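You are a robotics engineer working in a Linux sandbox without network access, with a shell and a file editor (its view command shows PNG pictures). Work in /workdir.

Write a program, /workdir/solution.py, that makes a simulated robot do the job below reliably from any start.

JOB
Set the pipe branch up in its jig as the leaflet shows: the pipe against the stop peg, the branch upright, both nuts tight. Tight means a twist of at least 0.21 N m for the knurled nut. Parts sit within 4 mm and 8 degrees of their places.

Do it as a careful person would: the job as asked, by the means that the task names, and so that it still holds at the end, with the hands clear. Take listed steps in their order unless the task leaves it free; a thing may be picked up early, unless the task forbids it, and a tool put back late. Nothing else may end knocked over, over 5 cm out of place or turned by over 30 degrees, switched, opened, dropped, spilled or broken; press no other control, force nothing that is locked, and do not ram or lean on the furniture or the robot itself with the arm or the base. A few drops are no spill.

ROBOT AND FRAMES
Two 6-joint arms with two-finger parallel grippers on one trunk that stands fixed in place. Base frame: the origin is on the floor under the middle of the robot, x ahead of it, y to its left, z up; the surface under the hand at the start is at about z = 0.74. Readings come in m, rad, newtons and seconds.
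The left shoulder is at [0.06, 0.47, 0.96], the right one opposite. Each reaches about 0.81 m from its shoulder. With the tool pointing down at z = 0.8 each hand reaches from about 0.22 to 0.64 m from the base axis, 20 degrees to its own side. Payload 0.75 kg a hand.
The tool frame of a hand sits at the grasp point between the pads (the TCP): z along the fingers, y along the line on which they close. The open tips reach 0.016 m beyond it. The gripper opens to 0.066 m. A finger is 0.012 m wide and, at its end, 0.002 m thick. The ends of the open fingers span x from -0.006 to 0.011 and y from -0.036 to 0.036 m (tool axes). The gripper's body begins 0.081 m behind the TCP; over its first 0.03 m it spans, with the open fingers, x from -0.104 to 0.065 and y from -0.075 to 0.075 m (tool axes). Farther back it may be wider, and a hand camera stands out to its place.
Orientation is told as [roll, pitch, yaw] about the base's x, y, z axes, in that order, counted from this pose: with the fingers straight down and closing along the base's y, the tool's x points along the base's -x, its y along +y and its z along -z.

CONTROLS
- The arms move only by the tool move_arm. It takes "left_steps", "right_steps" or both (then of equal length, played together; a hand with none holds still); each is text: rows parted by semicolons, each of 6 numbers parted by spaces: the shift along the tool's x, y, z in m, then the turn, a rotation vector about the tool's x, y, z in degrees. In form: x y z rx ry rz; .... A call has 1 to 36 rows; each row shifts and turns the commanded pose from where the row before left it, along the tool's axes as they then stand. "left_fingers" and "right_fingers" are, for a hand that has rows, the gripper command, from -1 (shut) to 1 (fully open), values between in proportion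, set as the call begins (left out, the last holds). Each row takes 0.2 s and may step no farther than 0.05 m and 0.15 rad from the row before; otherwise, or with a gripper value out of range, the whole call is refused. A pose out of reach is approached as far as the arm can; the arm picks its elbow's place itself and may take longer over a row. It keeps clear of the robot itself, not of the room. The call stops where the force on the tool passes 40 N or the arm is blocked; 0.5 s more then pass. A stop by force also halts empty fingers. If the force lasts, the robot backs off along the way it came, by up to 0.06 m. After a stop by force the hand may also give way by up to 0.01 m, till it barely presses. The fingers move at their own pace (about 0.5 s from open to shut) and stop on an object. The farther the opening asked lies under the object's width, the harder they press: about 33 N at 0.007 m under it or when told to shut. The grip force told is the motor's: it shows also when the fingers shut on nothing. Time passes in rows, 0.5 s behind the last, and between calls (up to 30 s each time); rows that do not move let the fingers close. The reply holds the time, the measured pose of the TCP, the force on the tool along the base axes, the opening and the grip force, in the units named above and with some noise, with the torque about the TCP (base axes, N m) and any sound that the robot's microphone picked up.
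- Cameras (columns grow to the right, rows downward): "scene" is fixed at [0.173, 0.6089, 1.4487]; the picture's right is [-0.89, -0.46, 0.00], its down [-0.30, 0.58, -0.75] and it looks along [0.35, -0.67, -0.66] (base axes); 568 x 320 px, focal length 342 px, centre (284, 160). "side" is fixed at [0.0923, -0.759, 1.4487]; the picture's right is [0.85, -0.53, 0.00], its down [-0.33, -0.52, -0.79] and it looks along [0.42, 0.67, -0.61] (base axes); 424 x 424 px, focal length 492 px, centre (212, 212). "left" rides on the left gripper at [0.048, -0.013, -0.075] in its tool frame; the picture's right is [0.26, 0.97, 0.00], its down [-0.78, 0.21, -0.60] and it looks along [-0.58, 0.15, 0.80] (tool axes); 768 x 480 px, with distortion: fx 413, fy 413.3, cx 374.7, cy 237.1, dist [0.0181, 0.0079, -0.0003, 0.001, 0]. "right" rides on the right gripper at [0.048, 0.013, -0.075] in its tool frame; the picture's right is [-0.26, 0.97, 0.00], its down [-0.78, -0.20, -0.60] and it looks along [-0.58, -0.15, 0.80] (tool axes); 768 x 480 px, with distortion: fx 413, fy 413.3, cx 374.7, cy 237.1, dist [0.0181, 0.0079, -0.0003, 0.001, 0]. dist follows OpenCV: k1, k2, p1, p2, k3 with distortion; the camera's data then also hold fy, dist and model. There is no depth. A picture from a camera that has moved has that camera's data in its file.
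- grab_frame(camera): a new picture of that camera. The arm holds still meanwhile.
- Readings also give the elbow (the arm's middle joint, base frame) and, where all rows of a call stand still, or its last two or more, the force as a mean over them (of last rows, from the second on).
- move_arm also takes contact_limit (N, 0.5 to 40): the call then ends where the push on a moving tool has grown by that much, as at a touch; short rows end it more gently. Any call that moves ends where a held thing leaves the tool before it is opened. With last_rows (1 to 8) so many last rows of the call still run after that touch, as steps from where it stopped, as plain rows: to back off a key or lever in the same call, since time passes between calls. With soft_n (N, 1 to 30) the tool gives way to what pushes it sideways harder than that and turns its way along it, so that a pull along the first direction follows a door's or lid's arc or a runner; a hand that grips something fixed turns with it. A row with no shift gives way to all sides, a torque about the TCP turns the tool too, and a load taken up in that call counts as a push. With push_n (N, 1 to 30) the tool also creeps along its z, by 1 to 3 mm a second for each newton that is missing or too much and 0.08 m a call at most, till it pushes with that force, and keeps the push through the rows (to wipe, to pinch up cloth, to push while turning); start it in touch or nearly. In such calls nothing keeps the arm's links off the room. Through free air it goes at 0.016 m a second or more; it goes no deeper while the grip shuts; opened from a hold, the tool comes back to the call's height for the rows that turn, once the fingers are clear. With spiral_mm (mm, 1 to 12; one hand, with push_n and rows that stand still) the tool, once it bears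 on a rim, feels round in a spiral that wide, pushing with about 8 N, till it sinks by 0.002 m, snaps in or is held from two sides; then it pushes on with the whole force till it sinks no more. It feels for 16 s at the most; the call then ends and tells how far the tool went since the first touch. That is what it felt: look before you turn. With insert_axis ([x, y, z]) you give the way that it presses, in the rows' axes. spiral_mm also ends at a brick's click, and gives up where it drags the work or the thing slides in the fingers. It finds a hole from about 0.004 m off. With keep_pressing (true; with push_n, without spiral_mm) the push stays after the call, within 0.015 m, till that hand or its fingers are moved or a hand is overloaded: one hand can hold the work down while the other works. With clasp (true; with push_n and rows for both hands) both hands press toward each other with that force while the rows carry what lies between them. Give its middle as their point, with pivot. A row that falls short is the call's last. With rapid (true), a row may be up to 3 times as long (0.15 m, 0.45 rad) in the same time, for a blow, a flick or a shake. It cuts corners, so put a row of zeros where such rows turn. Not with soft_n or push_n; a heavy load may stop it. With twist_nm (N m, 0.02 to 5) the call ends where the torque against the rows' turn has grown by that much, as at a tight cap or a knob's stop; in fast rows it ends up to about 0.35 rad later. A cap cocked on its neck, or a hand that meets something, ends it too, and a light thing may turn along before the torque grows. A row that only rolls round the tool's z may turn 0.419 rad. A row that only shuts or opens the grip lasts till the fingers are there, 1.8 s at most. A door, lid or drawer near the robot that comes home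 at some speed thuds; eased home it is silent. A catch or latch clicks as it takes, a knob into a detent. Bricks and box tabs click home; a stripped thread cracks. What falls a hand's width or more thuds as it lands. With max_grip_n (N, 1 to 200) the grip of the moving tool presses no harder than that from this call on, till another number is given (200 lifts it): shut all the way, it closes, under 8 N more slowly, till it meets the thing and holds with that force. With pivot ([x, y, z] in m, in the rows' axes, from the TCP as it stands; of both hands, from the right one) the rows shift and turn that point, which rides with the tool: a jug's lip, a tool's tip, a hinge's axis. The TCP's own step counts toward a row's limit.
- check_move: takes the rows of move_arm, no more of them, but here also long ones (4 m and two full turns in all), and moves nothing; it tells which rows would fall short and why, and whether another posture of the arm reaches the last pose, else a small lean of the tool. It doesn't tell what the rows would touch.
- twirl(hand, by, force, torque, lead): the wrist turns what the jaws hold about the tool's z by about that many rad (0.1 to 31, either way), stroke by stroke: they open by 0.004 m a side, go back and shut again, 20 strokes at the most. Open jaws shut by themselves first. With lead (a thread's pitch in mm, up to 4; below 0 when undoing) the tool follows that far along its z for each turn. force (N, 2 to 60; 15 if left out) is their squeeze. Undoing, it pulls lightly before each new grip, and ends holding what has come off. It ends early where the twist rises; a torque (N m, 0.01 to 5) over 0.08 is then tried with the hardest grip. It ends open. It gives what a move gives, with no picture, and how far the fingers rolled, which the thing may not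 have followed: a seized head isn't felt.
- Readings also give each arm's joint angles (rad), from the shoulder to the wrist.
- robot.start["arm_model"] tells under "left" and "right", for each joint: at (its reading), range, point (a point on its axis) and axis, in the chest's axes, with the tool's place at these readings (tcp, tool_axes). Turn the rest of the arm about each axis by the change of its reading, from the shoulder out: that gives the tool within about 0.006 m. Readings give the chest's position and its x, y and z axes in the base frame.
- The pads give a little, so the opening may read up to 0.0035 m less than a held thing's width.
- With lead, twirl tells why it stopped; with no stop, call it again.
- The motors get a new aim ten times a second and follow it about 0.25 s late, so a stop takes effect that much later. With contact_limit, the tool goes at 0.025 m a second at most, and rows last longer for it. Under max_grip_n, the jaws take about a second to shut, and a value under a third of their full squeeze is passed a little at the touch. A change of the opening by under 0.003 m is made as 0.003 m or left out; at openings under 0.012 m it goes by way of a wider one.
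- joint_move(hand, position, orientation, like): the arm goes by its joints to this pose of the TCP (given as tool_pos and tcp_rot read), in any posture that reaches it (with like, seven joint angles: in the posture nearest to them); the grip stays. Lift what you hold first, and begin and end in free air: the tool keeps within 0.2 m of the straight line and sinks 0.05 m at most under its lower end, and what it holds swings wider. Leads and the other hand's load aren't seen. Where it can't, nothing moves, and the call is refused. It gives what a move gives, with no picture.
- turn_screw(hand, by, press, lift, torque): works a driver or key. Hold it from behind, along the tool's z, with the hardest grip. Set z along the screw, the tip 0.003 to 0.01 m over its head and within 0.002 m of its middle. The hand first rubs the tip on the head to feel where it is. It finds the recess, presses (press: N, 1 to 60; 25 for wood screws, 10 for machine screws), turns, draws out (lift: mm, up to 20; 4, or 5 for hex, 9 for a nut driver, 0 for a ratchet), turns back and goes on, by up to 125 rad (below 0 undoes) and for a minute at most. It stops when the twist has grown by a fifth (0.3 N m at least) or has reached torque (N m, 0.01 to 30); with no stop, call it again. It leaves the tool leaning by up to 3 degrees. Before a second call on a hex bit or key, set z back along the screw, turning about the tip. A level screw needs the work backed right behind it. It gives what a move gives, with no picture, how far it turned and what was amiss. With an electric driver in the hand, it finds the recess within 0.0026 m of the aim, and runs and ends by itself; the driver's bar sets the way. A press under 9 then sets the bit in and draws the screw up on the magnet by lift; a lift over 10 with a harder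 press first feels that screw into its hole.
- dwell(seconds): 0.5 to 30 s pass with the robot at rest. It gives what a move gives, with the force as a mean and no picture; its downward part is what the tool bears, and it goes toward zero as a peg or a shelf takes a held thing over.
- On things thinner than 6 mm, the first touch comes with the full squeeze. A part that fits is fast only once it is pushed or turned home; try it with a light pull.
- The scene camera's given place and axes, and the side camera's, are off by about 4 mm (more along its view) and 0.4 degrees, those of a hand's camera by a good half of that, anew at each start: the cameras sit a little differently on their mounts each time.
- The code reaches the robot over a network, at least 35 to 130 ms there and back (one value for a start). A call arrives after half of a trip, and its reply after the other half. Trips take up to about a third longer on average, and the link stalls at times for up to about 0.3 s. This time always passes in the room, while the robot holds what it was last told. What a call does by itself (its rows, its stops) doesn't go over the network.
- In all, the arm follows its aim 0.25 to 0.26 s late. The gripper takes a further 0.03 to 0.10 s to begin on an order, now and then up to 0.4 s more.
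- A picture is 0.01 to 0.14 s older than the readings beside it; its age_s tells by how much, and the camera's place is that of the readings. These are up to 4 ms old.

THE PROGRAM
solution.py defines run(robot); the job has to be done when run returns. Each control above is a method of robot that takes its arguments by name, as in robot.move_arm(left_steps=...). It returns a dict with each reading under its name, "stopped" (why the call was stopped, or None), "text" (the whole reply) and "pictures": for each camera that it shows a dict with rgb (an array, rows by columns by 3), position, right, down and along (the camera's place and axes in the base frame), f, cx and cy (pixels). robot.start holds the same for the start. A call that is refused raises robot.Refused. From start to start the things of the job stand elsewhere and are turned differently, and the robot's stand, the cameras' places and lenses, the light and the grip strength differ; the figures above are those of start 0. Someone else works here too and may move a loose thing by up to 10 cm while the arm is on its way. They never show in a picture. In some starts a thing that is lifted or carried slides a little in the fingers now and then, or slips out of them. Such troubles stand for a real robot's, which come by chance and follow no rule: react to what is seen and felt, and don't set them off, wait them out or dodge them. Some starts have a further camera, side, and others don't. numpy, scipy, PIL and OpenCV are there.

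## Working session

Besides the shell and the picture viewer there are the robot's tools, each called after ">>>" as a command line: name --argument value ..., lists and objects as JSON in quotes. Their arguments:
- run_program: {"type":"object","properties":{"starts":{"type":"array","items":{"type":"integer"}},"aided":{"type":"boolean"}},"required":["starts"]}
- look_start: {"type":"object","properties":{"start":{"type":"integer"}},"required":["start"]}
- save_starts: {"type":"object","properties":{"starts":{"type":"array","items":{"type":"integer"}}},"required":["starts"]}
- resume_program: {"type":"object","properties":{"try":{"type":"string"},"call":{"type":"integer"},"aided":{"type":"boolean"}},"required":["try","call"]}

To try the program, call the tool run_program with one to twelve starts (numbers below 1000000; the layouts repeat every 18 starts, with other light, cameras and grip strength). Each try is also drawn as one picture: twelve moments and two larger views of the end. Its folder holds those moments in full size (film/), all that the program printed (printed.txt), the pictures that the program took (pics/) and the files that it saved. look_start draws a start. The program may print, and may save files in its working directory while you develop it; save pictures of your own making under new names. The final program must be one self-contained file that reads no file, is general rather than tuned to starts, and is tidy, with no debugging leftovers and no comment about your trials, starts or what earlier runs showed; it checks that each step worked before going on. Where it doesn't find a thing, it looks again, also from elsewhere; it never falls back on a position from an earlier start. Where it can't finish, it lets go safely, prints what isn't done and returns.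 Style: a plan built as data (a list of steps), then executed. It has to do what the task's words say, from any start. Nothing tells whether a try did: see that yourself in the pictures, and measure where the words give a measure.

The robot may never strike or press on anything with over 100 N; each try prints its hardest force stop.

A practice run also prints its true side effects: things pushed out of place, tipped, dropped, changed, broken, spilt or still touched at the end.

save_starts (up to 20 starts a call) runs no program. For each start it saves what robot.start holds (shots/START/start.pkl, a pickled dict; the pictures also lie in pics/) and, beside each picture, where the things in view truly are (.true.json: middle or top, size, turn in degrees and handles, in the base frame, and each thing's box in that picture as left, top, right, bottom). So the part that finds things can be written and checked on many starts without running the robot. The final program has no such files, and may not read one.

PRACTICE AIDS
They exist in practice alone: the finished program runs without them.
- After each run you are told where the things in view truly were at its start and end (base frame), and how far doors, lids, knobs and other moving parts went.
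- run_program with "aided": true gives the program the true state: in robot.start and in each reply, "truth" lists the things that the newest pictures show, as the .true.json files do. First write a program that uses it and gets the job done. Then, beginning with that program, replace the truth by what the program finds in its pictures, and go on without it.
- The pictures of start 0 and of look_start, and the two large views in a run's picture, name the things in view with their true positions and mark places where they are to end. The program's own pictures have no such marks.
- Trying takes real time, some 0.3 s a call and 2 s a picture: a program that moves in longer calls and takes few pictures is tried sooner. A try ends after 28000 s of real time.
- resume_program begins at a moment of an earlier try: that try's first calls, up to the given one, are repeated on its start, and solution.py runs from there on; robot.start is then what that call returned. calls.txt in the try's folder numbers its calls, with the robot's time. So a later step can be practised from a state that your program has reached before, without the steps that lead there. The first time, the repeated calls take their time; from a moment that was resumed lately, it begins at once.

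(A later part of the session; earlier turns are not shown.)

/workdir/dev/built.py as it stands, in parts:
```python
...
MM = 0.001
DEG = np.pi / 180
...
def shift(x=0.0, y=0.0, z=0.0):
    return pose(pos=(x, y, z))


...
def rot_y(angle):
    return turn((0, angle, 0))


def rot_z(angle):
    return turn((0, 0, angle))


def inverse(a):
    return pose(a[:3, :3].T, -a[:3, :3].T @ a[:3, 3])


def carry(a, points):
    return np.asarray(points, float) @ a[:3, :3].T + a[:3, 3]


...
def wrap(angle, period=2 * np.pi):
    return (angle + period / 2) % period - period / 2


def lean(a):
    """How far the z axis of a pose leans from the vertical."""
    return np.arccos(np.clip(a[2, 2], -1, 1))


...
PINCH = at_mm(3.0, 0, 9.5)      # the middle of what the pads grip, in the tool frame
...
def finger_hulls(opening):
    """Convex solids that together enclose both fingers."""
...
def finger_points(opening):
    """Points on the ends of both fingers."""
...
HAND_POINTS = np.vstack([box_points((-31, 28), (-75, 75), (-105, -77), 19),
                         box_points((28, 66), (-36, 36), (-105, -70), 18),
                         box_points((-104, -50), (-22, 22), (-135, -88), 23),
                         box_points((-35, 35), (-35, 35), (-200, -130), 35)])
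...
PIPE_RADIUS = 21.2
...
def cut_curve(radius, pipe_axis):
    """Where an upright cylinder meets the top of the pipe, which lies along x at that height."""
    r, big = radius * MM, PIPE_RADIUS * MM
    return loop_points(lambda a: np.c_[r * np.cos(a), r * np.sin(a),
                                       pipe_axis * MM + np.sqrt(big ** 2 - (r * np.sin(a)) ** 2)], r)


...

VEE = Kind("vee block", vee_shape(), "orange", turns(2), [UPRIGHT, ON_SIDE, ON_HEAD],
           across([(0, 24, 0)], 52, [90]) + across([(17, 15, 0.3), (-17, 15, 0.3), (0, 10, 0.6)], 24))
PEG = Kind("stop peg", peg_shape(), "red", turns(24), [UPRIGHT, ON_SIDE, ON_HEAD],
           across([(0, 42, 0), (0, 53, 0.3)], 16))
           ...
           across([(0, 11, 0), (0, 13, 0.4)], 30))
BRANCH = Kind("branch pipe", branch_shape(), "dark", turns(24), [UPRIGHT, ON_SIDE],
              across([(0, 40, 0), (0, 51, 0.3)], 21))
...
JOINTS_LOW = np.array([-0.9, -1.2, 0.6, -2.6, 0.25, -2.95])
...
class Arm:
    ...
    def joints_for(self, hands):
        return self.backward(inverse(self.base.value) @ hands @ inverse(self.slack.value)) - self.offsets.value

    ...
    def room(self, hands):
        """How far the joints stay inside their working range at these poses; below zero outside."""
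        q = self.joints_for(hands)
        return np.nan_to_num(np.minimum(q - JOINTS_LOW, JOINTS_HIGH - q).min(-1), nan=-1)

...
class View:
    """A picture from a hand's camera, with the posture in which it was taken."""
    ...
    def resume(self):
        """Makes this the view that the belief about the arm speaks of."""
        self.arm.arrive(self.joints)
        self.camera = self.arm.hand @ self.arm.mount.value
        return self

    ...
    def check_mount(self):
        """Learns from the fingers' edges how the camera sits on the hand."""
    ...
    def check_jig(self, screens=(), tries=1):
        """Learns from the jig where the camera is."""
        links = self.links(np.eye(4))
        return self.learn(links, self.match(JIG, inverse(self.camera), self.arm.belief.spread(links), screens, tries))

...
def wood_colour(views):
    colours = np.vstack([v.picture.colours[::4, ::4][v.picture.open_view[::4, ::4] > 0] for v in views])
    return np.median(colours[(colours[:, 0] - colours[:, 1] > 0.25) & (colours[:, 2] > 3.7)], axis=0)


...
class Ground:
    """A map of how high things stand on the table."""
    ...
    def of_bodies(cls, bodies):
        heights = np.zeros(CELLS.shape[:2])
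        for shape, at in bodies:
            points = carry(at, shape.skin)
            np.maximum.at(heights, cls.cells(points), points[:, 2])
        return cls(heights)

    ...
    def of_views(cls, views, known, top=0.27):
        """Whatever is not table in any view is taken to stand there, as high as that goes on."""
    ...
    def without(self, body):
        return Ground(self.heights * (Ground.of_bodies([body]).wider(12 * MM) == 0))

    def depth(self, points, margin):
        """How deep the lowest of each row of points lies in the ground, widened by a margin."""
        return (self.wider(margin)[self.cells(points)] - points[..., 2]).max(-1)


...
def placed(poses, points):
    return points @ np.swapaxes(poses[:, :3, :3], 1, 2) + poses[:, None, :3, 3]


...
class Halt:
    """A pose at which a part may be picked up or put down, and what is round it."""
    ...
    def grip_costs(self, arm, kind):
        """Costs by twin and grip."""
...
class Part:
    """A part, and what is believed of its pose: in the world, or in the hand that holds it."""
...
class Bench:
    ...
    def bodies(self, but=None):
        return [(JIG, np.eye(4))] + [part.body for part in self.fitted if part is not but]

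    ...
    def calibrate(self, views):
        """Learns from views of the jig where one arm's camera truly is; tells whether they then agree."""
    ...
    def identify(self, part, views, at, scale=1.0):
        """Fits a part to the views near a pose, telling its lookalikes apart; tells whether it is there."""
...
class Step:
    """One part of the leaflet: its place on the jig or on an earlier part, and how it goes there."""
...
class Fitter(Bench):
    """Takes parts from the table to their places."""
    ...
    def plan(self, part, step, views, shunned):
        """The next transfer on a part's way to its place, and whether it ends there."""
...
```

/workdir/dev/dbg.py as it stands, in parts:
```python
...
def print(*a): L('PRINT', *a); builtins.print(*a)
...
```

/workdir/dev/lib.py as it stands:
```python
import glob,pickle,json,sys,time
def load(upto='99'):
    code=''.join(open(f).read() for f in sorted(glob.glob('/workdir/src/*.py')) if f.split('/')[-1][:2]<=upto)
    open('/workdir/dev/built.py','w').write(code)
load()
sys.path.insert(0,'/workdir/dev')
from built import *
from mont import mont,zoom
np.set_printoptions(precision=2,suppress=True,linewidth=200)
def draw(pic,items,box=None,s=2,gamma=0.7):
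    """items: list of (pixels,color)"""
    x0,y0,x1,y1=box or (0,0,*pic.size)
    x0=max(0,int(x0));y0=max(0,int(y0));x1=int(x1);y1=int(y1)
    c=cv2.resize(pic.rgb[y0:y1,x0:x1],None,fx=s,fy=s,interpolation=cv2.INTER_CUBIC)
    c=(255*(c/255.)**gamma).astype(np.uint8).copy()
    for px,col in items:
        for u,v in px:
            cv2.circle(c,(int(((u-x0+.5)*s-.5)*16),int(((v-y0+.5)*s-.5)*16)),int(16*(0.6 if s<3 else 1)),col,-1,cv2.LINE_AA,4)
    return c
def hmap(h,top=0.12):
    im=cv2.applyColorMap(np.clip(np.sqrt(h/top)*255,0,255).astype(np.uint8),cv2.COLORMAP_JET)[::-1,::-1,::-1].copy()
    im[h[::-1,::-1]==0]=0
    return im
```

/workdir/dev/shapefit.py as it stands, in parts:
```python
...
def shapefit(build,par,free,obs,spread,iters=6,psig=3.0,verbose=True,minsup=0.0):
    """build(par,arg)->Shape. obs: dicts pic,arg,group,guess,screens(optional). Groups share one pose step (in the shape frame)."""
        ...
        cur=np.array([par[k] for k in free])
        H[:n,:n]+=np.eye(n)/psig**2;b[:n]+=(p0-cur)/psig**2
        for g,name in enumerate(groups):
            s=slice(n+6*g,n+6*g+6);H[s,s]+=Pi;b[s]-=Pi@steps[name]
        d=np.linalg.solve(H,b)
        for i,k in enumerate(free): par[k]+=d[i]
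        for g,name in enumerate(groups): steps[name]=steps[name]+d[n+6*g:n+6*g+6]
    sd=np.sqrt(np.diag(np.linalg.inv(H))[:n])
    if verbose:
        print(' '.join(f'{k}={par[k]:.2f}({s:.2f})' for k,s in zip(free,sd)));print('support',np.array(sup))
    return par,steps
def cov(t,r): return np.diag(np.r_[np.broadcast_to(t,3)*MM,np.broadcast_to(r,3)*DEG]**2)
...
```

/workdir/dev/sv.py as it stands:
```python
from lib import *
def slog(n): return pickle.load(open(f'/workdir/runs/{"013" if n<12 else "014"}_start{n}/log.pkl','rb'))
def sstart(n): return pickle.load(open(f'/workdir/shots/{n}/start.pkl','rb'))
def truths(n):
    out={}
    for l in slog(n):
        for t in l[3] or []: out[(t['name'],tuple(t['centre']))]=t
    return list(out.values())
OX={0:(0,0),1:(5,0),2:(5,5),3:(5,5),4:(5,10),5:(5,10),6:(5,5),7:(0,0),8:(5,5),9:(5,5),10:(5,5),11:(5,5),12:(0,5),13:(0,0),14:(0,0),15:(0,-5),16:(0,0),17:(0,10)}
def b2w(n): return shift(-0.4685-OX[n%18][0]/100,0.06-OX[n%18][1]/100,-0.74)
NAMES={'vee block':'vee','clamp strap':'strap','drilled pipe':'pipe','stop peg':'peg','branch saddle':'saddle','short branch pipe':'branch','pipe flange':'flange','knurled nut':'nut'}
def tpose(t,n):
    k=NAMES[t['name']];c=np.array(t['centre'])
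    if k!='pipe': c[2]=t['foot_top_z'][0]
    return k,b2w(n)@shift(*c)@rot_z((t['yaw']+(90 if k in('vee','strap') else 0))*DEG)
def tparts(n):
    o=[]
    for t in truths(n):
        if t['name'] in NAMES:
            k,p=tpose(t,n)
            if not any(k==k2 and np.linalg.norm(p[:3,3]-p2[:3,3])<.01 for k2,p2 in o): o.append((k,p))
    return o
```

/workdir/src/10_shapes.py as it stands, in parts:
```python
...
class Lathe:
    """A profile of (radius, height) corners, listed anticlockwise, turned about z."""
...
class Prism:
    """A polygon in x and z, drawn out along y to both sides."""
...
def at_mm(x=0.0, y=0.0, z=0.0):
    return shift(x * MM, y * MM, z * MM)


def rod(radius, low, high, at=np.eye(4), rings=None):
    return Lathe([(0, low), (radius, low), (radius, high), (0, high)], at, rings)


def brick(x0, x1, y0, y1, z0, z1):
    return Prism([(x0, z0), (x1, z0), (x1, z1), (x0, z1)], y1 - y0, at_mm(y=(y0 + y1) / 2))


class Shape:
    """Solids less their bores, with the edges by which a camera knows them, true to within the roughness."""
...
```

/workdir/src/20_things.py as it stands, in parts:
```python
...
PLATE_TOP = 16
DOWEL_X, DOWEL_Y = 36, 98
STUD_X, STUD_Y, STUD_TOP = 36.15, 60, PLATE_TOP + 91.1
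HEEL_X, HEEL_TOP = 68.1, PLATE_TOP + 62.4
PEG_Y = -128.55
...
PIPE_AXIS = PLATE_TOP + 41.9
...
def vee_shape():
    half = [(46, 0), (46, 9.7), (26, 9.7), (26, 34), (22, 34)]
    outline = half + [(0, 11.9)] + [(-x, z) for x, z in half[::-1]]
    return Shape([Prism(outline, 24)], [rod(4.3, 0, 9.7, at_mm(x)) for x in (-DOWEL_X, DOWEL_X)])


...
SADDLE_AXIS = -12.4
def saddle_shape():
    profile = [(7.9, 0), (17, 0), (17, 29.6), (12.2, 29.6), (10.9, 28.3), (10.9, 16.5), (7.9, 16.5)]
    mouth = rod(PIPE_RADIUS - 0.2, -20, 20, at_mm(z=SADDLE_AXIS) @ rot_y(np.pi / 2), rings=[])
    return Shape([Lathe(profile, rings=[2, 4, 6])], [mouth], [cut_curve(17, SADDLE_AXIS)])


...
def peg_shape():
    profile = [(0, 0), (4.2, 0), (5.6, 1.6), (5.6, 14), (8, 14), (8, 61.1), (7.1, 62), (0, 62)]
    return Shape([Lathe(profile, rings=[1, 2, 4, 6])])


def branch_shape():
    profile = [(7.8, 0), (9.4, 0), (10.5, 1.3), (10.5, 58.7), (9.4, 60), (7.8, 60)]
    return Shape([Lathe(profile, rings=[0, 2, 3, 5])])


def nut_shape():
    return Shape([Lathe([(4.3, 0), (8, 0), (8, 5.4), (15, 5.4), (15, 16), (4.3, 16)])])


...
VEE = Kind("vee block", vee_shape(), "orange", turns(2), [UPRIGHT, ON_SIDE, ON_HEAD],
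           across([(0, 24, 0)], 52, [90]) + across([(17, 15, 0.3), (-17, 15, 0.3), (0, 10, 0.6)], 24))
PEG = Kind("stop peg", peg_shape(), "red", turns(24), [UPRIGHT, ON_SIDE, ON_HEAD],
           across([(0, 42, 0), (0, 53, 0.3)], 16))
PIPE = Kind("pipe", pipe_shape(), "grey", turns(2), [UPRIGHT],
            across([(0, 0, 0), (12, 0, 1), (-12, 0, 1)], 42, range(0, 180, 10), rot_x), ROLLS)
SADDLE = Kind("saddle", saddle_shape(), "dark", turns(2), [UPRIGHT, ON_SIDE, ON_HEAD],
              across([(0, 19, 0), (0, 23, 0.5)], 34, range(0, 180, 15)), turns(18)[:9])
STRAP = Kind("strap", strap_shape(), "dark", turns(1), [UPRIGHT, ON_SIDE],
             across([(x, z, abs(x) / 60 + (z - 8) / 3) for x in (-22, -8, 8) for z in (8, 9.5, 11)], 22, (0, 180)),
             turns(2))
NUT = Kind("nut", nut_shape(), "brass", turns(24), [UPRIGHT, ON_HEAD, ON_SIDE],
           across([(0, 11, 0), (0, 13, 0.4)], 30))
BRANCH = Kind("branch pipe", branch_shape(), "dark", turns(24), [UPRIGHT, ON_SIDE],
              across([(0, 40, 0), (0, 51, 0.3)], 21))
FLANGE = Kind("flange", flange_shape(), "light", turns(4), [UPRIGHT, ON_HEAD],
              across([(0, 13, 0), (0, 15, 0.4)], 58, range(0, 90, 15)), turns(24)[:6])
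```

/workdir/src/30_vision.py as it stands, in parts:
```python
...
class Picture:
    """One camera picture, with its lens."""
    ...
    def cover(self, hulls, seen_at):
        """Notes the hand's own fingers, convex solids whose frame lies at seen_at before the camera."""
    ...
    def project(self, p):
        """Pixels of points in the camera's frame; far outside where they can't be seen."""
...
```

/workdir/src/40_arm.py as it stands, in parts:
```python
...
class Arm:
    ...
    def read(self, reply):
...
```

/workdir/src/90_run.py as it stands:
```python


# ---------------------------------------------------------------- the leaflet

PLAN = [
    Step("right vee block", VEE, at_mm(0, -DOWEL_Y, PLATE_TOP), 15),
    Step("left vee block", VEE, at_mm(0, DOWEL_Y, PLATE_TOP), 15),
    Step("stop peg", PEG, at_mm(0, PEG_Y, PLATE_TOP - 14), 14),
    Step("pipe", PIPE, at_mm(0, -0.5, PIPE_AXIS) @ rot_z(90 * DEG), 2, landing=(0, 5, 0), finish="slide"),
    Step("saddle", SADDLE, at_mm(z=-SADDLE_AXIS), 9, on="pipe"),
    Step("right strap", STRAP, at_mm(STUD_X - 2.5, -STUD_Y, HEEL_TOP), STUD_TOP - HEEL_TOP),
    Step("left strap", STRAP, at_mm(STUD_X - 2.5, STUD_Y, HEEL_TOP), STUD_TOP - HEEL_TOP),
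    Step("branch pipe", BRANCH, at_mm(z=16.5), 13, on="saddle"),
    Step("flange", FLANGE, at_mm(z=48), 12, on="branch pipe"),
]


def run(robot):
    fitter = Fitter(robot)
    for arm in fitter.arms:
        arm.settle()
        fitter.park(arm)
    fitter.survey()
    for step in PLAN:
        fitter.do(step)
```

```bash
cd /workdir/dev && export OMP_NUM_THREADS=1 && sed -i 's/fit(o\[.pic.\],\[(build(par,o.get(.arg.)),np.eye(4))\]/fit(o["pic"],build(par,o.get("arg"))/; s/    if verbose:/    if verbose:/; s/;print(.support.,np.array(sup))/;print("support",np.percentile(sup,[0,10,50,90]))/' shapefit.py && cat >> lib.py <<'E'
def runmarks(pattern,label):
    """(run, mark, file) of the last fit of that label in each picture"""
    for d in sorted(glob.glob(f'/workdir/runs/{pattern}*')):
        try: M=pickle.load(open(d+'/marks.pkl','rb'))
        except FileNotFoundError: continue
        G=[int(l.split()[0]) for l in open(d+'/calls.txt') if 'grab_frame' in l]
        F=sorted([f for f in glob.glob(d+'/pics/*.png') if '/000_' not in f],key=lambda f:int(f.split('/')[-1].split('_')[0]))
        FILE=dict(zip(G[::-1],F[::-1]))
        for m in {m[0]:m for m in M if m[2]==label}.values():
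            if m[0] in FILE and len(m)>9: yield d.split('/')[-1],m,FILE[m[0]]
def markpic(m,f):
    j=json.load(open(f[:-4]+'.json'));j['rgb']=cv2.imread(f)[...,::-1].copy();p=Picture(j);p.cover(finger_hulls(m[8]),inverse(m[9]));return p
E
cat > t7.py <<'E'
from shapefit import *
def nut(p,a): return Shape([Lathe([(p['b'],0),(p['c'],0),(p['c'],p['h']),(p['r'],p['h']),(p['r'],16-p['k']),(p['t'],16),(p['b'],16)],rings=[0,1,2,3,5,6])],roughness=.3)
def saddle(p,a):
    profile=[(7.9,0),(17,0),(17,p['H']-p['k']),(p['o'],p['H']),(p['c'],p['H']),(p['b'],p['H']-p['d']),(p['b'],16.5),(7.9,16.5)]
    mouth=rod(PIPE_RADIUS-0.2,-20,20,at_mm(z=p['ax'])@rot_y(np.pi/2),rings=[])
    return Shape([Lathe(profile,rings=[3,4,5])],[mouth],[cut_curve(17,p['ax'])])
def branch(p,a): return Shape([Lathe([(p['b'],0),(p['e'],0),(p['r'],p['k']),(p['r'],60-p['k2']),(p['e2'],60),(p['b'],60)],rings=[0,2,3,4,5])])
def peg(p,a): return Shape([Lathe([(0,0),(p['e'],0),(p['s'],p['k']),(p['s'],p['h']),(p['r'],p['h']),(p['r'],62-p['k2']),(p['e2'],62),(0,62)],rings=[1,2,4,6])])
def strap(p,a): return Shape([brick(-45.5,45.5,-p['w'],p['w'],0,p['h'])],[rod(p['r1'],0,p['h'],at_mm(p['x1'])),rod(p['r2'],0,p['h'],at_mm(p['x2']))])
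def vee(p,a):
    half=[(46,0),(46,p['a']),(p['b'],p['a']),(p['b'],p['h']),(p['c'],p['h'])]
    return Shape([Prism(half+[(0,p['d'])]+[(-x,z) for x,z in half[::-1]],p['t'])],[rod(p['r'],0,p['a'],at_mm(x)) for x in(-p['x'],p['x'])])
def flange(p,a):
    profile=[(p['b'],0),(p['c'],0),(p['c'],p['h']),(29,p['h']),(29,18-p['k']),(p['t'],18),(p['i'],18),(p['i'],12),(p['b'],12)]
    return Shape([Lathe(profile,rings=[0,1,2,3,5,6,7])],[rod(p['r'],p['h'],18,rot_z(a*DEG)@at_mm(p['x'])) for a in(45,135,225,315)])
K={'nut':(nut,dict(b=4.3,c=8,h=5.4,r=14.8,k=.8,t=14.1),'b c h t'),
 'saddle':(saddle,dict(H=29.6,k=.3,o=16.7,c=12.2,b=10.9,d=1.3,ax=-12.4),'H o c b d'),
 'branch pipe':(branch,dict(b=7.8,e=9.4,r=10.5,k=1.3,k2=1.3,e2=9.4),'b r k2 e2'),
 'stop peg':(peg,dict(e=4.2,s=5.6,k=1.6,h=14,r=8,k2=.9,e2=7.1),'e s k h r e2'),
 'strap':(strap,dict(w=11,h=9.8,r1=4.55,x1=2.5,r2=3.5,x2=34.5),'w h r1 x1 r2 x2'),
 'vee block':(vee,dict(a=9.7,b=26,h=34,c=22,d=11.9,t=24,r=4.3,x=36),'a b h c d t r x'),
 'flange':(flange,dict(b=10.9,c=16,h=8,k=.5,t=28.5,i=7.8,r=2.75,x=22.4),'h t i r x')}
for name in sys.argv[2:]:
    b,par,free=K[name]
    ms=[x for x in runmarks(sys.argv[1],name) if x[1][3]>.3 and x[1][4]>100]
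    ms=ms[::1+len(ms)//30]
    obs=[dict(pic=markpic(m,f),group=i,guess=m[6]) for i,(r,m,f) in enumerate(ms)]
    print(name,len(obs),'old',np.percentile([m[3] for r,m,f in ms],[0,10,50,90]))
    shapefit(b,par,free.split(),obs,cov(1,2),iters=8)
E
python t7.py '02[46]' nut saddle 'branch pipe' 'stop peg' strap 'vee block'
```

```text
nut 19 old [0.3  0.34 0.42 0.49]
b=4.17(0.03) c=7.62(0.07) h=6.15(0.05) t=13.91(0.04)
support [0.49 0.54 0.61 0.67]
saddle 26 old [0.3  0.36 0.46 0.54]
H=30.63(0.07) o=16.04(0.03) c=11.89(0.03) b=10.89(0.03) d=1.00(0.04)
support [0.45 0.57 0.63 0.67]
branch pipe 25 old [0.42 0.57 0.63 0.66]
b=7.92(0.03) r=10.54(0.02) k2=1.39(0.03) e2=9.29(0.04)
support [0.49 0.57 0.62 0.67]
stop peg 24 old [0.48 0.51 0.57 0.62]
e=4.20(3.00) s=5.91(0.05) k=1.69(0.34) h=13.95(0.24) r=7.98(0.02) e2=7.09(0.03)
support [0.52 0.54 0.64 0.7 ]
strap 17 old [0.52 0.58 0.65 0.7 ]
w=10.92(0.02) h=9.57(0.10) r1=4.58(0.03) x1=2.50(0.06) r2=3.51(0.03) x2=34.60(0.06)
support [0.56 0.61 0.69 0.77]
vee block 27 old [0.47 0.5  0.58 0.63]
a=9.60(0.05) b=26.18(0.02) h=33.98(0.05) c=22.08(0.02) d=11.83(0.06) t=24.10(0.02) r=4.34(0.02) x=36.19(0.02)
support [0.52 0.59 0.63 0.67]
```

```bash
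cd /workdir && export OMP_NUM_THREADS=1 && python - <<'E'
p='src/20_things.py';s=open(p).read()
s=s.replace('''    profile = [(7.9, 0), (17, 0), (17, 29.6), (12.2, 29.6), (10.9, 28.3), (10.9, 16.5), (7.9, 16.5)]
''','''    profile = [(7.9, 0), (17, 0), (17, 29.6), (16, 30.6), (11.9, 30.6), (10.9, 29.6), (10.9, 18), (7.9, 18)]
''').replace("Shape([Lathe(profile, rings=[2, 4, 6])], [mouth]","Shape([Lathe(profile, rings=[3, 4, 5])], [mouth]")
s=s.replace("[(0, 0), (4.2, 0), (5.6, 1.6), (5.6, 14),","[(0, 0), (4.2, 0), (5.8, 1.6), (5.8, 14),")
s=s.replace('''[(7.8, 0), (9.4, 0), (10.5, 1.3), (10.5, 58.7), (9.4, 60), (7.8, 60)]
    return Shape([Lathe(profile, rings=[0, 2, 3, 5])])''','''[(7.9, 0), (9.3, 0), (10.5, 1.3), (10.5, 58.7), (9.3, 60), (7.9, 60)]
    return Shape([Lathe(profile, rings=[0, 2, 3, 4, 5])])''')
s=s.replace('''    return Shape([Lathe([(4.3, 0), (8, 0), (8, 5.4), (15, 5.4), (15, 16), (4.3, 16)])])
''','''    profile = [(4.15, 0), (7.6, 0), (7.6, 6.1), (14.8, 6.1), (14.8, 15.2), (13.9, 16), (4.15, 16)]
    return Shape([Lathe(profile, rings=[0, 1, 2, 3, 5, 6])], roughness=0.3)
''')
s=s.replace("DOWEL_X, DOWEL_Y = 36, 98","DOWEL_X, DOWEL_Y = 36.15, 98")
s=s.replace("[(46, 0), (46, 9.7), (26, 9.7), (26, 34), (22, 34)]","[(46.1, 0), (46.1, 9.7), (26.15, 9.7), (26.15, 34), (22.1, 34)]")
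open(p,'w').write(s)
E
cat > dev/t8.py <<'E'
"""planning feasibility on the true layouts"""
from sv import *
import os
K=dict(vee=VEE,strap=STRAP,pipe=PIPE,peg=PEG,saddle=SADDLE,branch=BRANCH,flange=FLANGE,nut=NUT)
def bench(n):
    class R: start=sstart(n)
    b=Fitter(R);arms={a.name:a for a in b.arms};f=f'/tmp/bench{n}.pkl'
    if not os.path.exists(f):
        V=[View(arms[l[0]],l[2]) for l in slog(n)]
        for h in arms:
            vs=[v for v in V if v.arm.name==h]
            for v in vs: v.resume().check_mount()
            arms[h].wood=wood_colour(vs);b.calibrate(vs)
        for v in V: v.resume().check_jig((),3)
        P=[]
        for k,at in tparts(n):
            at=shift(-.0025)@at
            if k in('pipe','strap','saddle'):
                p=Part(K[k],b.belief);vs=sorted(V,key=lambda v:np.linalg.norm(v.picture.project(carry(inverse(v.camera),at[:3,3]))-[384,200]))[:3]
                b.identify(p,vs,at,1.5);at=p.at
            P.append((k,at))
        pickle.dump(([g.value for g in b.belief.guesses[:7]],Ground.of_views(V,b.bodies()).heights,P),open(f,'wb'))
    vals,h,P=pickle.load(open(f,'rb'))
    for g,v in zip(b.belief.guesses,vals): g.value=v
    b.clutter=Ground(h)
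    return b,P
if __name__=='__main__':
  Ground.of_views_=Ground.of_views
  for n in map(int,sys.argv[1:]):
    Ground.of_views=Ground.of_views_
    b,P=bench(n);out=[];Ground.of_views=lambda *a,**k:Ground.of_bodies([])
    for step in PLAN:
        c=[(k,at) for k,at in P if K[k] is step.kind];o=[]
        for k,at in c:
            p=Part(step.kind,b.belief);p.guess.value=at
            try: t,final=b.plan(p,step,[],[]);o.append((t.cost,at))
            except Trouble: o.append((99,at))
        out.append(c[0][0]+' '+'/'.join('%.0f'%x[0] for x in o))
        at=min(o,key=lambda x:x[0])[1];P=[x for x in P if x[1] is not at]
        b.clutter=b.clutter.without((step.kind.shape,at))
        p.guess.value=step.place;b.parts[step.name]=p;b.fitted.append(p);b.jig=Ground.of_bodies(b.bodies())
    print(n,'  '.join(out),flush=True)
E
python - <<'E'
p='/workdir/src/90_run.py';s=open(p).read()
a=s.index('PLAN = [');b=s.index('def run')
s=s[:a]+'''STRAP_TOP = HEEL_TOP + 9.7
SADDLE_FOOT = PIPE_AXIS - SADDLE_AXIS
BRANCH_FOOT = SADDLE_FOOT + 18

PLAN = [
    Step("right vee block", VEE, at_mm(0, -DOWEL_Y, PLATE_TOP), 15),
    Step("left vee block", VEE, at_mm(0, DOWEL_Y, PLATE_TOP), 15),
    Step("stop peg", PEG, at_mm(0, PEG_Y, PLATE_TOP - 14), 14),
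    Step("pipe", PIPE, at_mm(0, -0.5, PIPE_AXIS) @ rot_z(90 * DEG), 2, landing=(0, 5, 0), finish="slide"),
    Step("saddle", SADDLE, at_mm(z=SADDLE_FOOT) @ rot_z(90 * DEG), 9),
    Step("right strap", STRAP, at_mm(STUD_X - 2.5, -STUD_Y, HEEL_TOP), STUD_TOP - HEEL_TOP),
    Step("left strap", STRAP, at_mm(STUD_X - 2.5, STUD_Y, HEEL_TOP), STUD_TOP - HEEL_TOP),
    Step("right nut", NUT, at_mm(STUD_X, -STUD_Y, STRAP_TOP), STUD_TOP - STRAP_TOP, sweep=4),
    Step("left nut", NUT, at_mm(STUD_X, STUD_Y, STRAP_TOP), STUD_TOP - STRAP_TOP, sweep=4),
    Step("branch pipe", BRANCH, at_mm(z=BRANCH_FOOT), 13),
    Step("flange", FLANGE, at_mm(z=BRANCH_FOOT + 48), 12),
]


'''+s[b:]
open(p,'w').write(s)
E
cd dev; python -c "import lib"; (python t8.py 0 1 2 3 4 5 6 7 8 > /tmp/a.txt 2>&1 & sleep 2; python t8.py 9 10 11 12 13 14 15 16 17 > /tmp/b.txt 2>&1; wait); cat /tmp/a.txt /tmp/b.txt
```

```text
0 vee 3/0  vee 9  peg 5  pipe 1  saddle 0  strap 0/1  strap 3  nut 5/5  nut 2  branch 3  flange 2
1 vee 0/1  vee 8  peg 5  pipe 1  saddle 0  strap 99/2  strap 99  nut 2/1  nut 3  branch 3  flange 6
2 vee 1/1  vee 7  peg 6  pipe 2  saddle 1  strap 4/8  strap 9  nut 6/6  nut 2  branch 2  flange 2
3 vee 1/2  vee 11  peg 6  pipe 2  saddle 4  strap 2/9  strap 9  nut 7/7  nut 2  branch 1  flange 1
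4 vee 3/2  vee 9  peg 5  pipe 5  saddle 1  strap 99/99  strap 99  nut 4/5  nut 1  branch 3  flange 1
5 vee 1/4  vee 0  peg 5  pipe 5  saddle 1  strap 5/5  strap 11  nut 5/6  nut 1  branch 1  flange 1
6 vee 1/1  vee 6  peg 6  pipe 3  saddle 10  strap 12/9  strap 12  nut 1/8  nut 2  branch 1  flange 1
7 vee 0/6  vee 12  peg 5  pipe 4  saddle 3  strap 1/1  strap 8  nut 0/5  nut 2  branch 99  flange 7
8 vee 2/1  vee 8  peg 6  pipe 4  saddle 2  strap 2/99  strap 99  nut 1/7  nut 2  branch 1  flange 2
9 vee 2/1  vee 8  peg 6  pipe 2  saddle 1  strap 3/9  strap 9  nut 3/7  nut 2  branch 1  flange 2
10 vee 1/1  vee 6  peg 5  pipe 3  saddle 2  strap 99/11  strap 99  nut 1/6  nut 2  branch 2  flange 1
11 vee 1/2  vee 7  peg 5  pipe 4  saddle 2  strap 3/2  strap 9  nut 5/7  nut 2  branch 1  flange 1
12 vee 0/1  vee 6  peg 5  pipe 99  saddle 5  strap 1/1  strap 7  nut 5/5  nut 1  branch 1  flange 1
13 vee 1/2  vee 6  peg 6  pipe 6  saddle 4  strap 1/2  strap 9  nut 2/5  nut 2  branch 1  flange 2
14 vee 1/0  vee 7  peg 6  pipe 0  saddle 2  strap 1/2  strap 9  nut 5/5  nut 2  branch 4  flange 0
15 vee 0/1  vee 2  peg 5  pipe 99  saddle 0  strap 1/2  strap 9  nut 0/4  nut 4  branch 3  flange 3
16 vee 1/2  vee 6  peg 7  pipe 1  saddle 6  strap 1/1  strap 3  nut 5/5  nut 2  branch 2  flange 2
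17 vee 1/1  vee 6  peg 3  pipe 4  saddle 1  strap 3/3  strap 6  nut 2/3  nut 0  branch 0  flange 0
```

```bash
cd /workdir/dev && export OMP_NUM_THREADS=1 && cat > t9.py <<'E'
from t8 import *
ims=[]
for n,kk in((1,'strap'),(4,'strap'),(8,'strap'),(10,'strap'),(7,'branch'),(12,'pipe'),(15,'pipe')):
    b,P=bench(n);kind=K[kk]
    for k,at in P:
        if k!=kk: continue
        h=Halt(at,b.jig,b.clutter.without((kind.shape,at)))
        c=[h.grip_costs(a,kind).min() for a in b.arms]
        base=inverse(b.base.value)@at
        v=base[:2,3]-b.arms[0].shoulder[:2];w=base[:2,3]-b.arms[1].shoulder[:2]
        print(n,k,(at[:3,3]*1e3).round(),'dist %.3f %.3f'%(np.linalg.norm(v),np.linalg.norm(w)),'rel heading %.0f'%(wrap(np.arctan2(at[1,0],at[0,0])-np.arctan2(v[1],v[0]),np.pi)/DEG),'roll %.0f'%(np.arctan2(at[2,1],at[2,2])/DEG),np.round(c,1))
E
python t9.py; cd ..; python - <<'E'
import cv2,numpy as np
o=[cv2.resize(cv2.imread(f'/workdir/shots/{n}/pics/000_scene.png')[40:320,60:500],None,fx=1.2,fy=1.2,interpolation=cv2.INTER_CUBIC) for n in(1,4,8,10,7,12)]
o=[(255*(i/255.)**.7).astype(np.uint8) for i in o]
cv2.imwrite('v/a.png',np.vstack([np.hstack(o[:3]),np.hstack(o[3:])]))
E
```

```text
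1 strap [ 224. -295.   -1.] dist 0.699 1.075 rel heading 8 roll 0 [inf inf]
1 strap [-112. -173.    0.] dist 0.425 0.788 rel heading -81 roll -1 [0.3 inf]
4 strap [ 197. -483.   -2.] dist 0.657 1.121 rel heading -85 roll 0 [inf inf]
4 strap [ 129. -196.   -1.] dist 0.667 0.855 rel heading 56 roll -0 [inf inf]
8 strap [-179. -158.    1.] dist 0.416 0.697 rel heading -45 roll -0 [0.2 inf]
8 strap [ 234. -325.   -0.] dist 0.711 1.064 rel heading 75 roll -0 [inf inf]
10 strap [ 148. -284.   -1.] dist 0.627 0.970 rel heading 84 roll -0 [inf inf]
10 strap [  49. -439.   -0.] dist 0.503 1.045 rel heading -14 roll -0 [ 8. inf]
7 branch [119.  57.   0.] dist 0.704 0.713 rel heading 64 roll 0 [inf inf]
12 pipe [  58. -306.   23.] dist 0.488 0.919 rel heading -22 roll 67 [0.1 inf]
15 pipe [-122. -294.   19.] dist 0.303 0.920 rel heading 64 roll 89 [0.6 inf]
```

View /workdir/v/a.png

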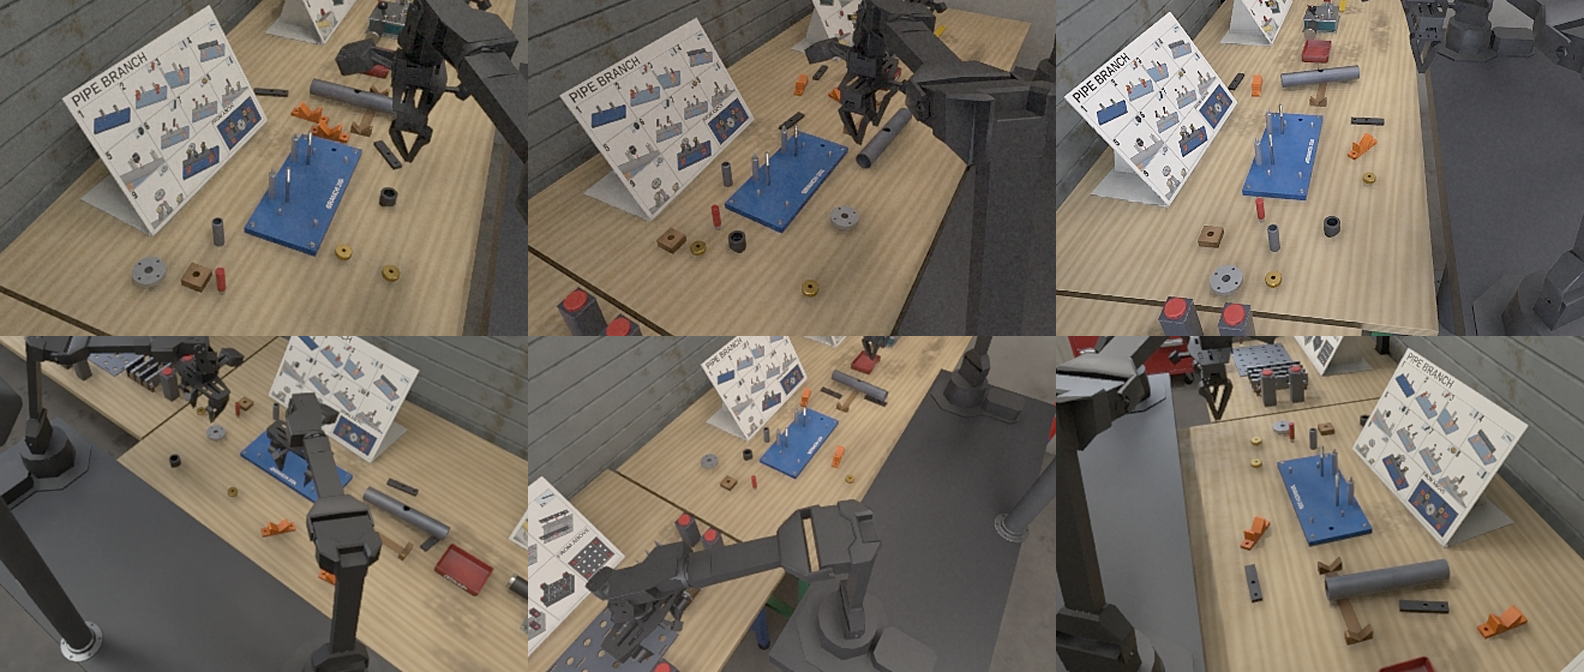

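```bash
cd /workdir/dev && export OMP_NUM_THREADS=1 && cat > t9.py <<'E'
from t8 import *
import built
print([ (j['range']) for j in sstart(0)['arm_model']['right']['joints']] if 'joints' in sstart(0)['arm_model']['right'] else sstart(0)['arm_model']['right'])
b,P=bench(7)
for s in PLAN[:9]:
    p=Part(s.kind,b.belief);p.guess.value=s.place;b.fitted.append(p)
full=Ground.of_bodies(b.bodies());bare=b.jig
at=[a for k,a in P if k=='branch'][0]
built.JOINTS_LOW[2]=0.5
for arm in b.arms:
  for z in(51,56):
    H=np.array([at@rot_z(h*DEG)@at_mm(z=z)@rot_y(t*DEG)@inverse(PINCH) for h in range(0,360,5) for t in np.arange(110,250,2.5)])
    H=H[arm.room(H)>0];body=placed(H,HAND_POINTS);fi=placed(H,finger_points(.035))
    for g,name in((full,'full'),(bare,'bare')):
      for m in(3,9):
        d=np.maximum(g.depth(body,m*MM),g.depth(fi,3*MM));k=d.argmin()
        print(arm.name,z,name,m,'depth %.1f'%(d[k]*1e3),'tilt %.0f'%(180-lean(H[k])/DEG),(arm.joints_for(H[k])/DEG).round(),(d<-.005).sum())
E
python t9.py
```

```text
{'at': [0.85678, -0.04765, 0.0, 1.4118, -0.00122, 1.7839, 0.85364], 'range': [[-3.05433, 3.05433], [-1.81514, 1.22173], [0.0, 0.0], [0.03491, 3.10669], [-3.05433, 3.05433], [-1.8326, 2.19911], [-3.05433, 3.05433]], 'point': [[0.06, -0.47, -0.048], [0.06, -0.47, 0.0], [0.06, -0.47, 0.0], [0.0896, -0.4358, 0.3025], [0.2178, -0.2879, 0.3435], [0.2819, -0.2139, 0.3641], [0.2815, -0.2145, 0.2593]], 'axis': [[0.0, 0.0, 1.0], [-0.7557, 0.6549, 0.0], [0.0, 0.0, 0.0], [-0.7557, 0.6549, 0.0], [0.6409, 0.7396, 0.2052], [-0.7556, 0.6551, -0.0012], [-0.0033, -0.0055, -1.0]], 'slides': [False, False, False, False, False, False, False], 'tcp': [0.2813, -0.215, 0.1643], 'tool_axes': [[-1.0, -0.0021, 0.0025], [-0.0021, 1.0, -0.0055], [-0.0025, -0.0055, -1.0]]}
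right 51 full 3 depth 24.4 tilt 38 [ 45.  64.  41. -18.  40.  28.] 0
right 51 full 9 depth 24.4 tilt 38 [ 45.  64.  41. -18.  40.  28.] 0
right 51 bare 3 depth 4.4 tilt 42 [ 36.  63.  45.  34.  37. -52.] 0
right 51 bare 9 depth 4.4 tilt 42 [ 36.  63.  45.  34.  37. -52.] 0
right 56 full 3 depth 19.4 tilt 38 [ 45.  64.  41. -17.  41.  28.] 0
right 56 full 9 depth 19.4 tilt 38 [ 45.  64.  41. -17.  41.  28.] 0
right 56 bare 3 depth -1.4 tilt 40 [ 36.  64.  41.  29.  41. -47.] 0
right 56 bare 9 depth -1.4 tilt 40 [ 36.  64.  41.  29.  41. -47.] 0
left 51 full 3 depth 24.7 tilt 38 [  42.   64.   41.   -6.   39. -168.] 0
left 51 full 9 depth 24.7 tilt 38 [  42.   64.   41.   -6.   39. -168.] 0
left 51 bare 3 depth 2.8 tilt 57 [ 32.  64.  51.  72.  35. -89.] 0
left 51 bare 9 depth 2.8 tilt 57 [ 32.  64.  51.  72.  35. -89.] 0
left 56 full 3 depth 19.7 tilt 38 [  42.   64.   41.   -6.   40. -169.] 0
left 56 full 9 depth 19.7 tilt 38 [  42.   64.   41.   -6.   40. -169.] 0
left 56 bare 3 depth -2.2 tilt 57 [ 32.  64.  51.  71.  35. -88.] 0
left 56 bare 9 depth -2.2 tilt 57 [ 32.  64.  51.  71.  35. -88.] 0
```

```bash
cd /workdir/dev && export OMP_NUM_THREADS=1 && sed -i 's/^built.JOINTS_LOW\[2\]=0.5/built.JOINTS_LOW[2]=0.5;built.JOINTS_HIGH[1]=1.195/; /^print(\[/d' t9.py && python t9.py; cat fitfinger2.py | head -12
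```

```text
right 51 full 3 depth 16.7 tilt 45 [ 33.  67.  38.  42.  45. -66.] 0
right 51 full 9 depth 16.7 tilt 45 [ 33.  67.  38.  42.  45. -66.] 0
right 51 bare 3 depth -22.1 tilt 48 [  50.   68.   39.  -46.   46. -111.] 4
right 51 bare 9 depth -6.7 tilt 40 [ 35.  67.  36.  31.  46. -52.] 1
right 56 full 3 depth 10.3 tilt 42 [ 34.  68.  34.  37.  48. -61.] 0
right 56 full 9 depth 10.3 tilt 42 [ 34.  68.  34.  37.  48. -61.] 0
right 56 bare 3 depth -33.4 tilt 45 [  50.   68.   36.  -41.   48. -116.] 8
right 56 bare 9 depth -11.7 tilt 40 [ 35.  67.  36.  31.  46. -52.] 2
left 51 full 3 depth 23.3 tilt 35 [  43.   67.   34.   -9.   47. -162.] 0
left 51 full 9 depth 23.3 tilt 35 [  43.   67.   34.   -9.   47. -162.] 0
left 51 bare 3 depth -22.1 tilt 48 [  49.   67.   40.  -43.   44. -115.] 6
left 51 bare 9 depth -11.6 tilt 60 [ 31.  67.  47.  74.  41. -93.] 3
left 56 full 3 depth 15.4 tilt 40 [  47.   68.   33.  -26.   49. -135.] 0
left 56 full 9 depth 15.4 tilt 40 [  47.   68.   33.  -26.   49. -135.] 0
left 56 bare 3 depth -27.1 tilt 48 [  49.   67.   40.  -42.   44. -116.] 14
left 56 bare 9 depth -16.6 tilt 60 [ 31.  66.  47.  74.  41. -93.] 11
from shapefit import *
def fingers(w):
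    S=[]
    for s in(1,-1):
        c=[(9.2,0,15.8),(-0.8,0,15.8),(9.2,1.7,15.8),(-0.8,1.7,15.8),(17,4.4,-25),(17,20.7,-25),(-15.2,4.0,-25),(-15.2,20.7,-25)]
        S.append(Hull([(x,s*(y+w*500-0.1),z) for x,y,z in c],[(0,1),(0,4),(2,5),(1,6)]))
    return Shape(S)
def calib(pic,h,w):
    f=fit(pic,[(fingers(w),np.eye(4))],inverse(mount(h)),cov(2.5,0.25))
    return inverse(f.at)
```

```bash
cd /workdir && ls runs/026_start4/film; python - <<'E'
import cv2,glob,numpy as np
F=sorted(glob.glob('/workdir/runs/026_start4/film/*'))
for f in F: print(f, cv2.imread(f).shape)
E
```

```text
00_0s.png
01_20s.png
02_39s.png
03_60s.png
04_78s.png
05_96s.png
06_113s.png
07_133s.png
08_160s.png
09_192s.png
10_236s.png
11_268s.png
/workdir/runs/026_start4/film/00_0s.png (400, 640, 3)
/workdir/runs/026_start4/film/01_20s.png (400, 640, 3)
/workdir/runs/026_start4/film/02_39s.png (400, 640, 3)
/workdir/runs/026_start4/film/03_60s.png (400, 640, 3)
/workdir/runs/026_start4/film/04_78s.png (400, 640, 3)
/workdir/runs/026_start4/film/05_96s.png (400, 640, 3)
/workdir/runs/026_start4/film/06_113s.png (400, 640, 3)
/workdir/runs/026_start4/film/07_133s.png (400, 640, 3)
/workdir/runs/026_start4/film/08_160s.png (400, 640, 3)
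/workdir/runs/026_start4/film/09_192s.png (400, 640, 3)
/workdir/runs/026_start4/film/10_236s.png (400, 640, 3)
/workdir/runs/026_start4/film/11_268s.png (400, 640, 3)
```

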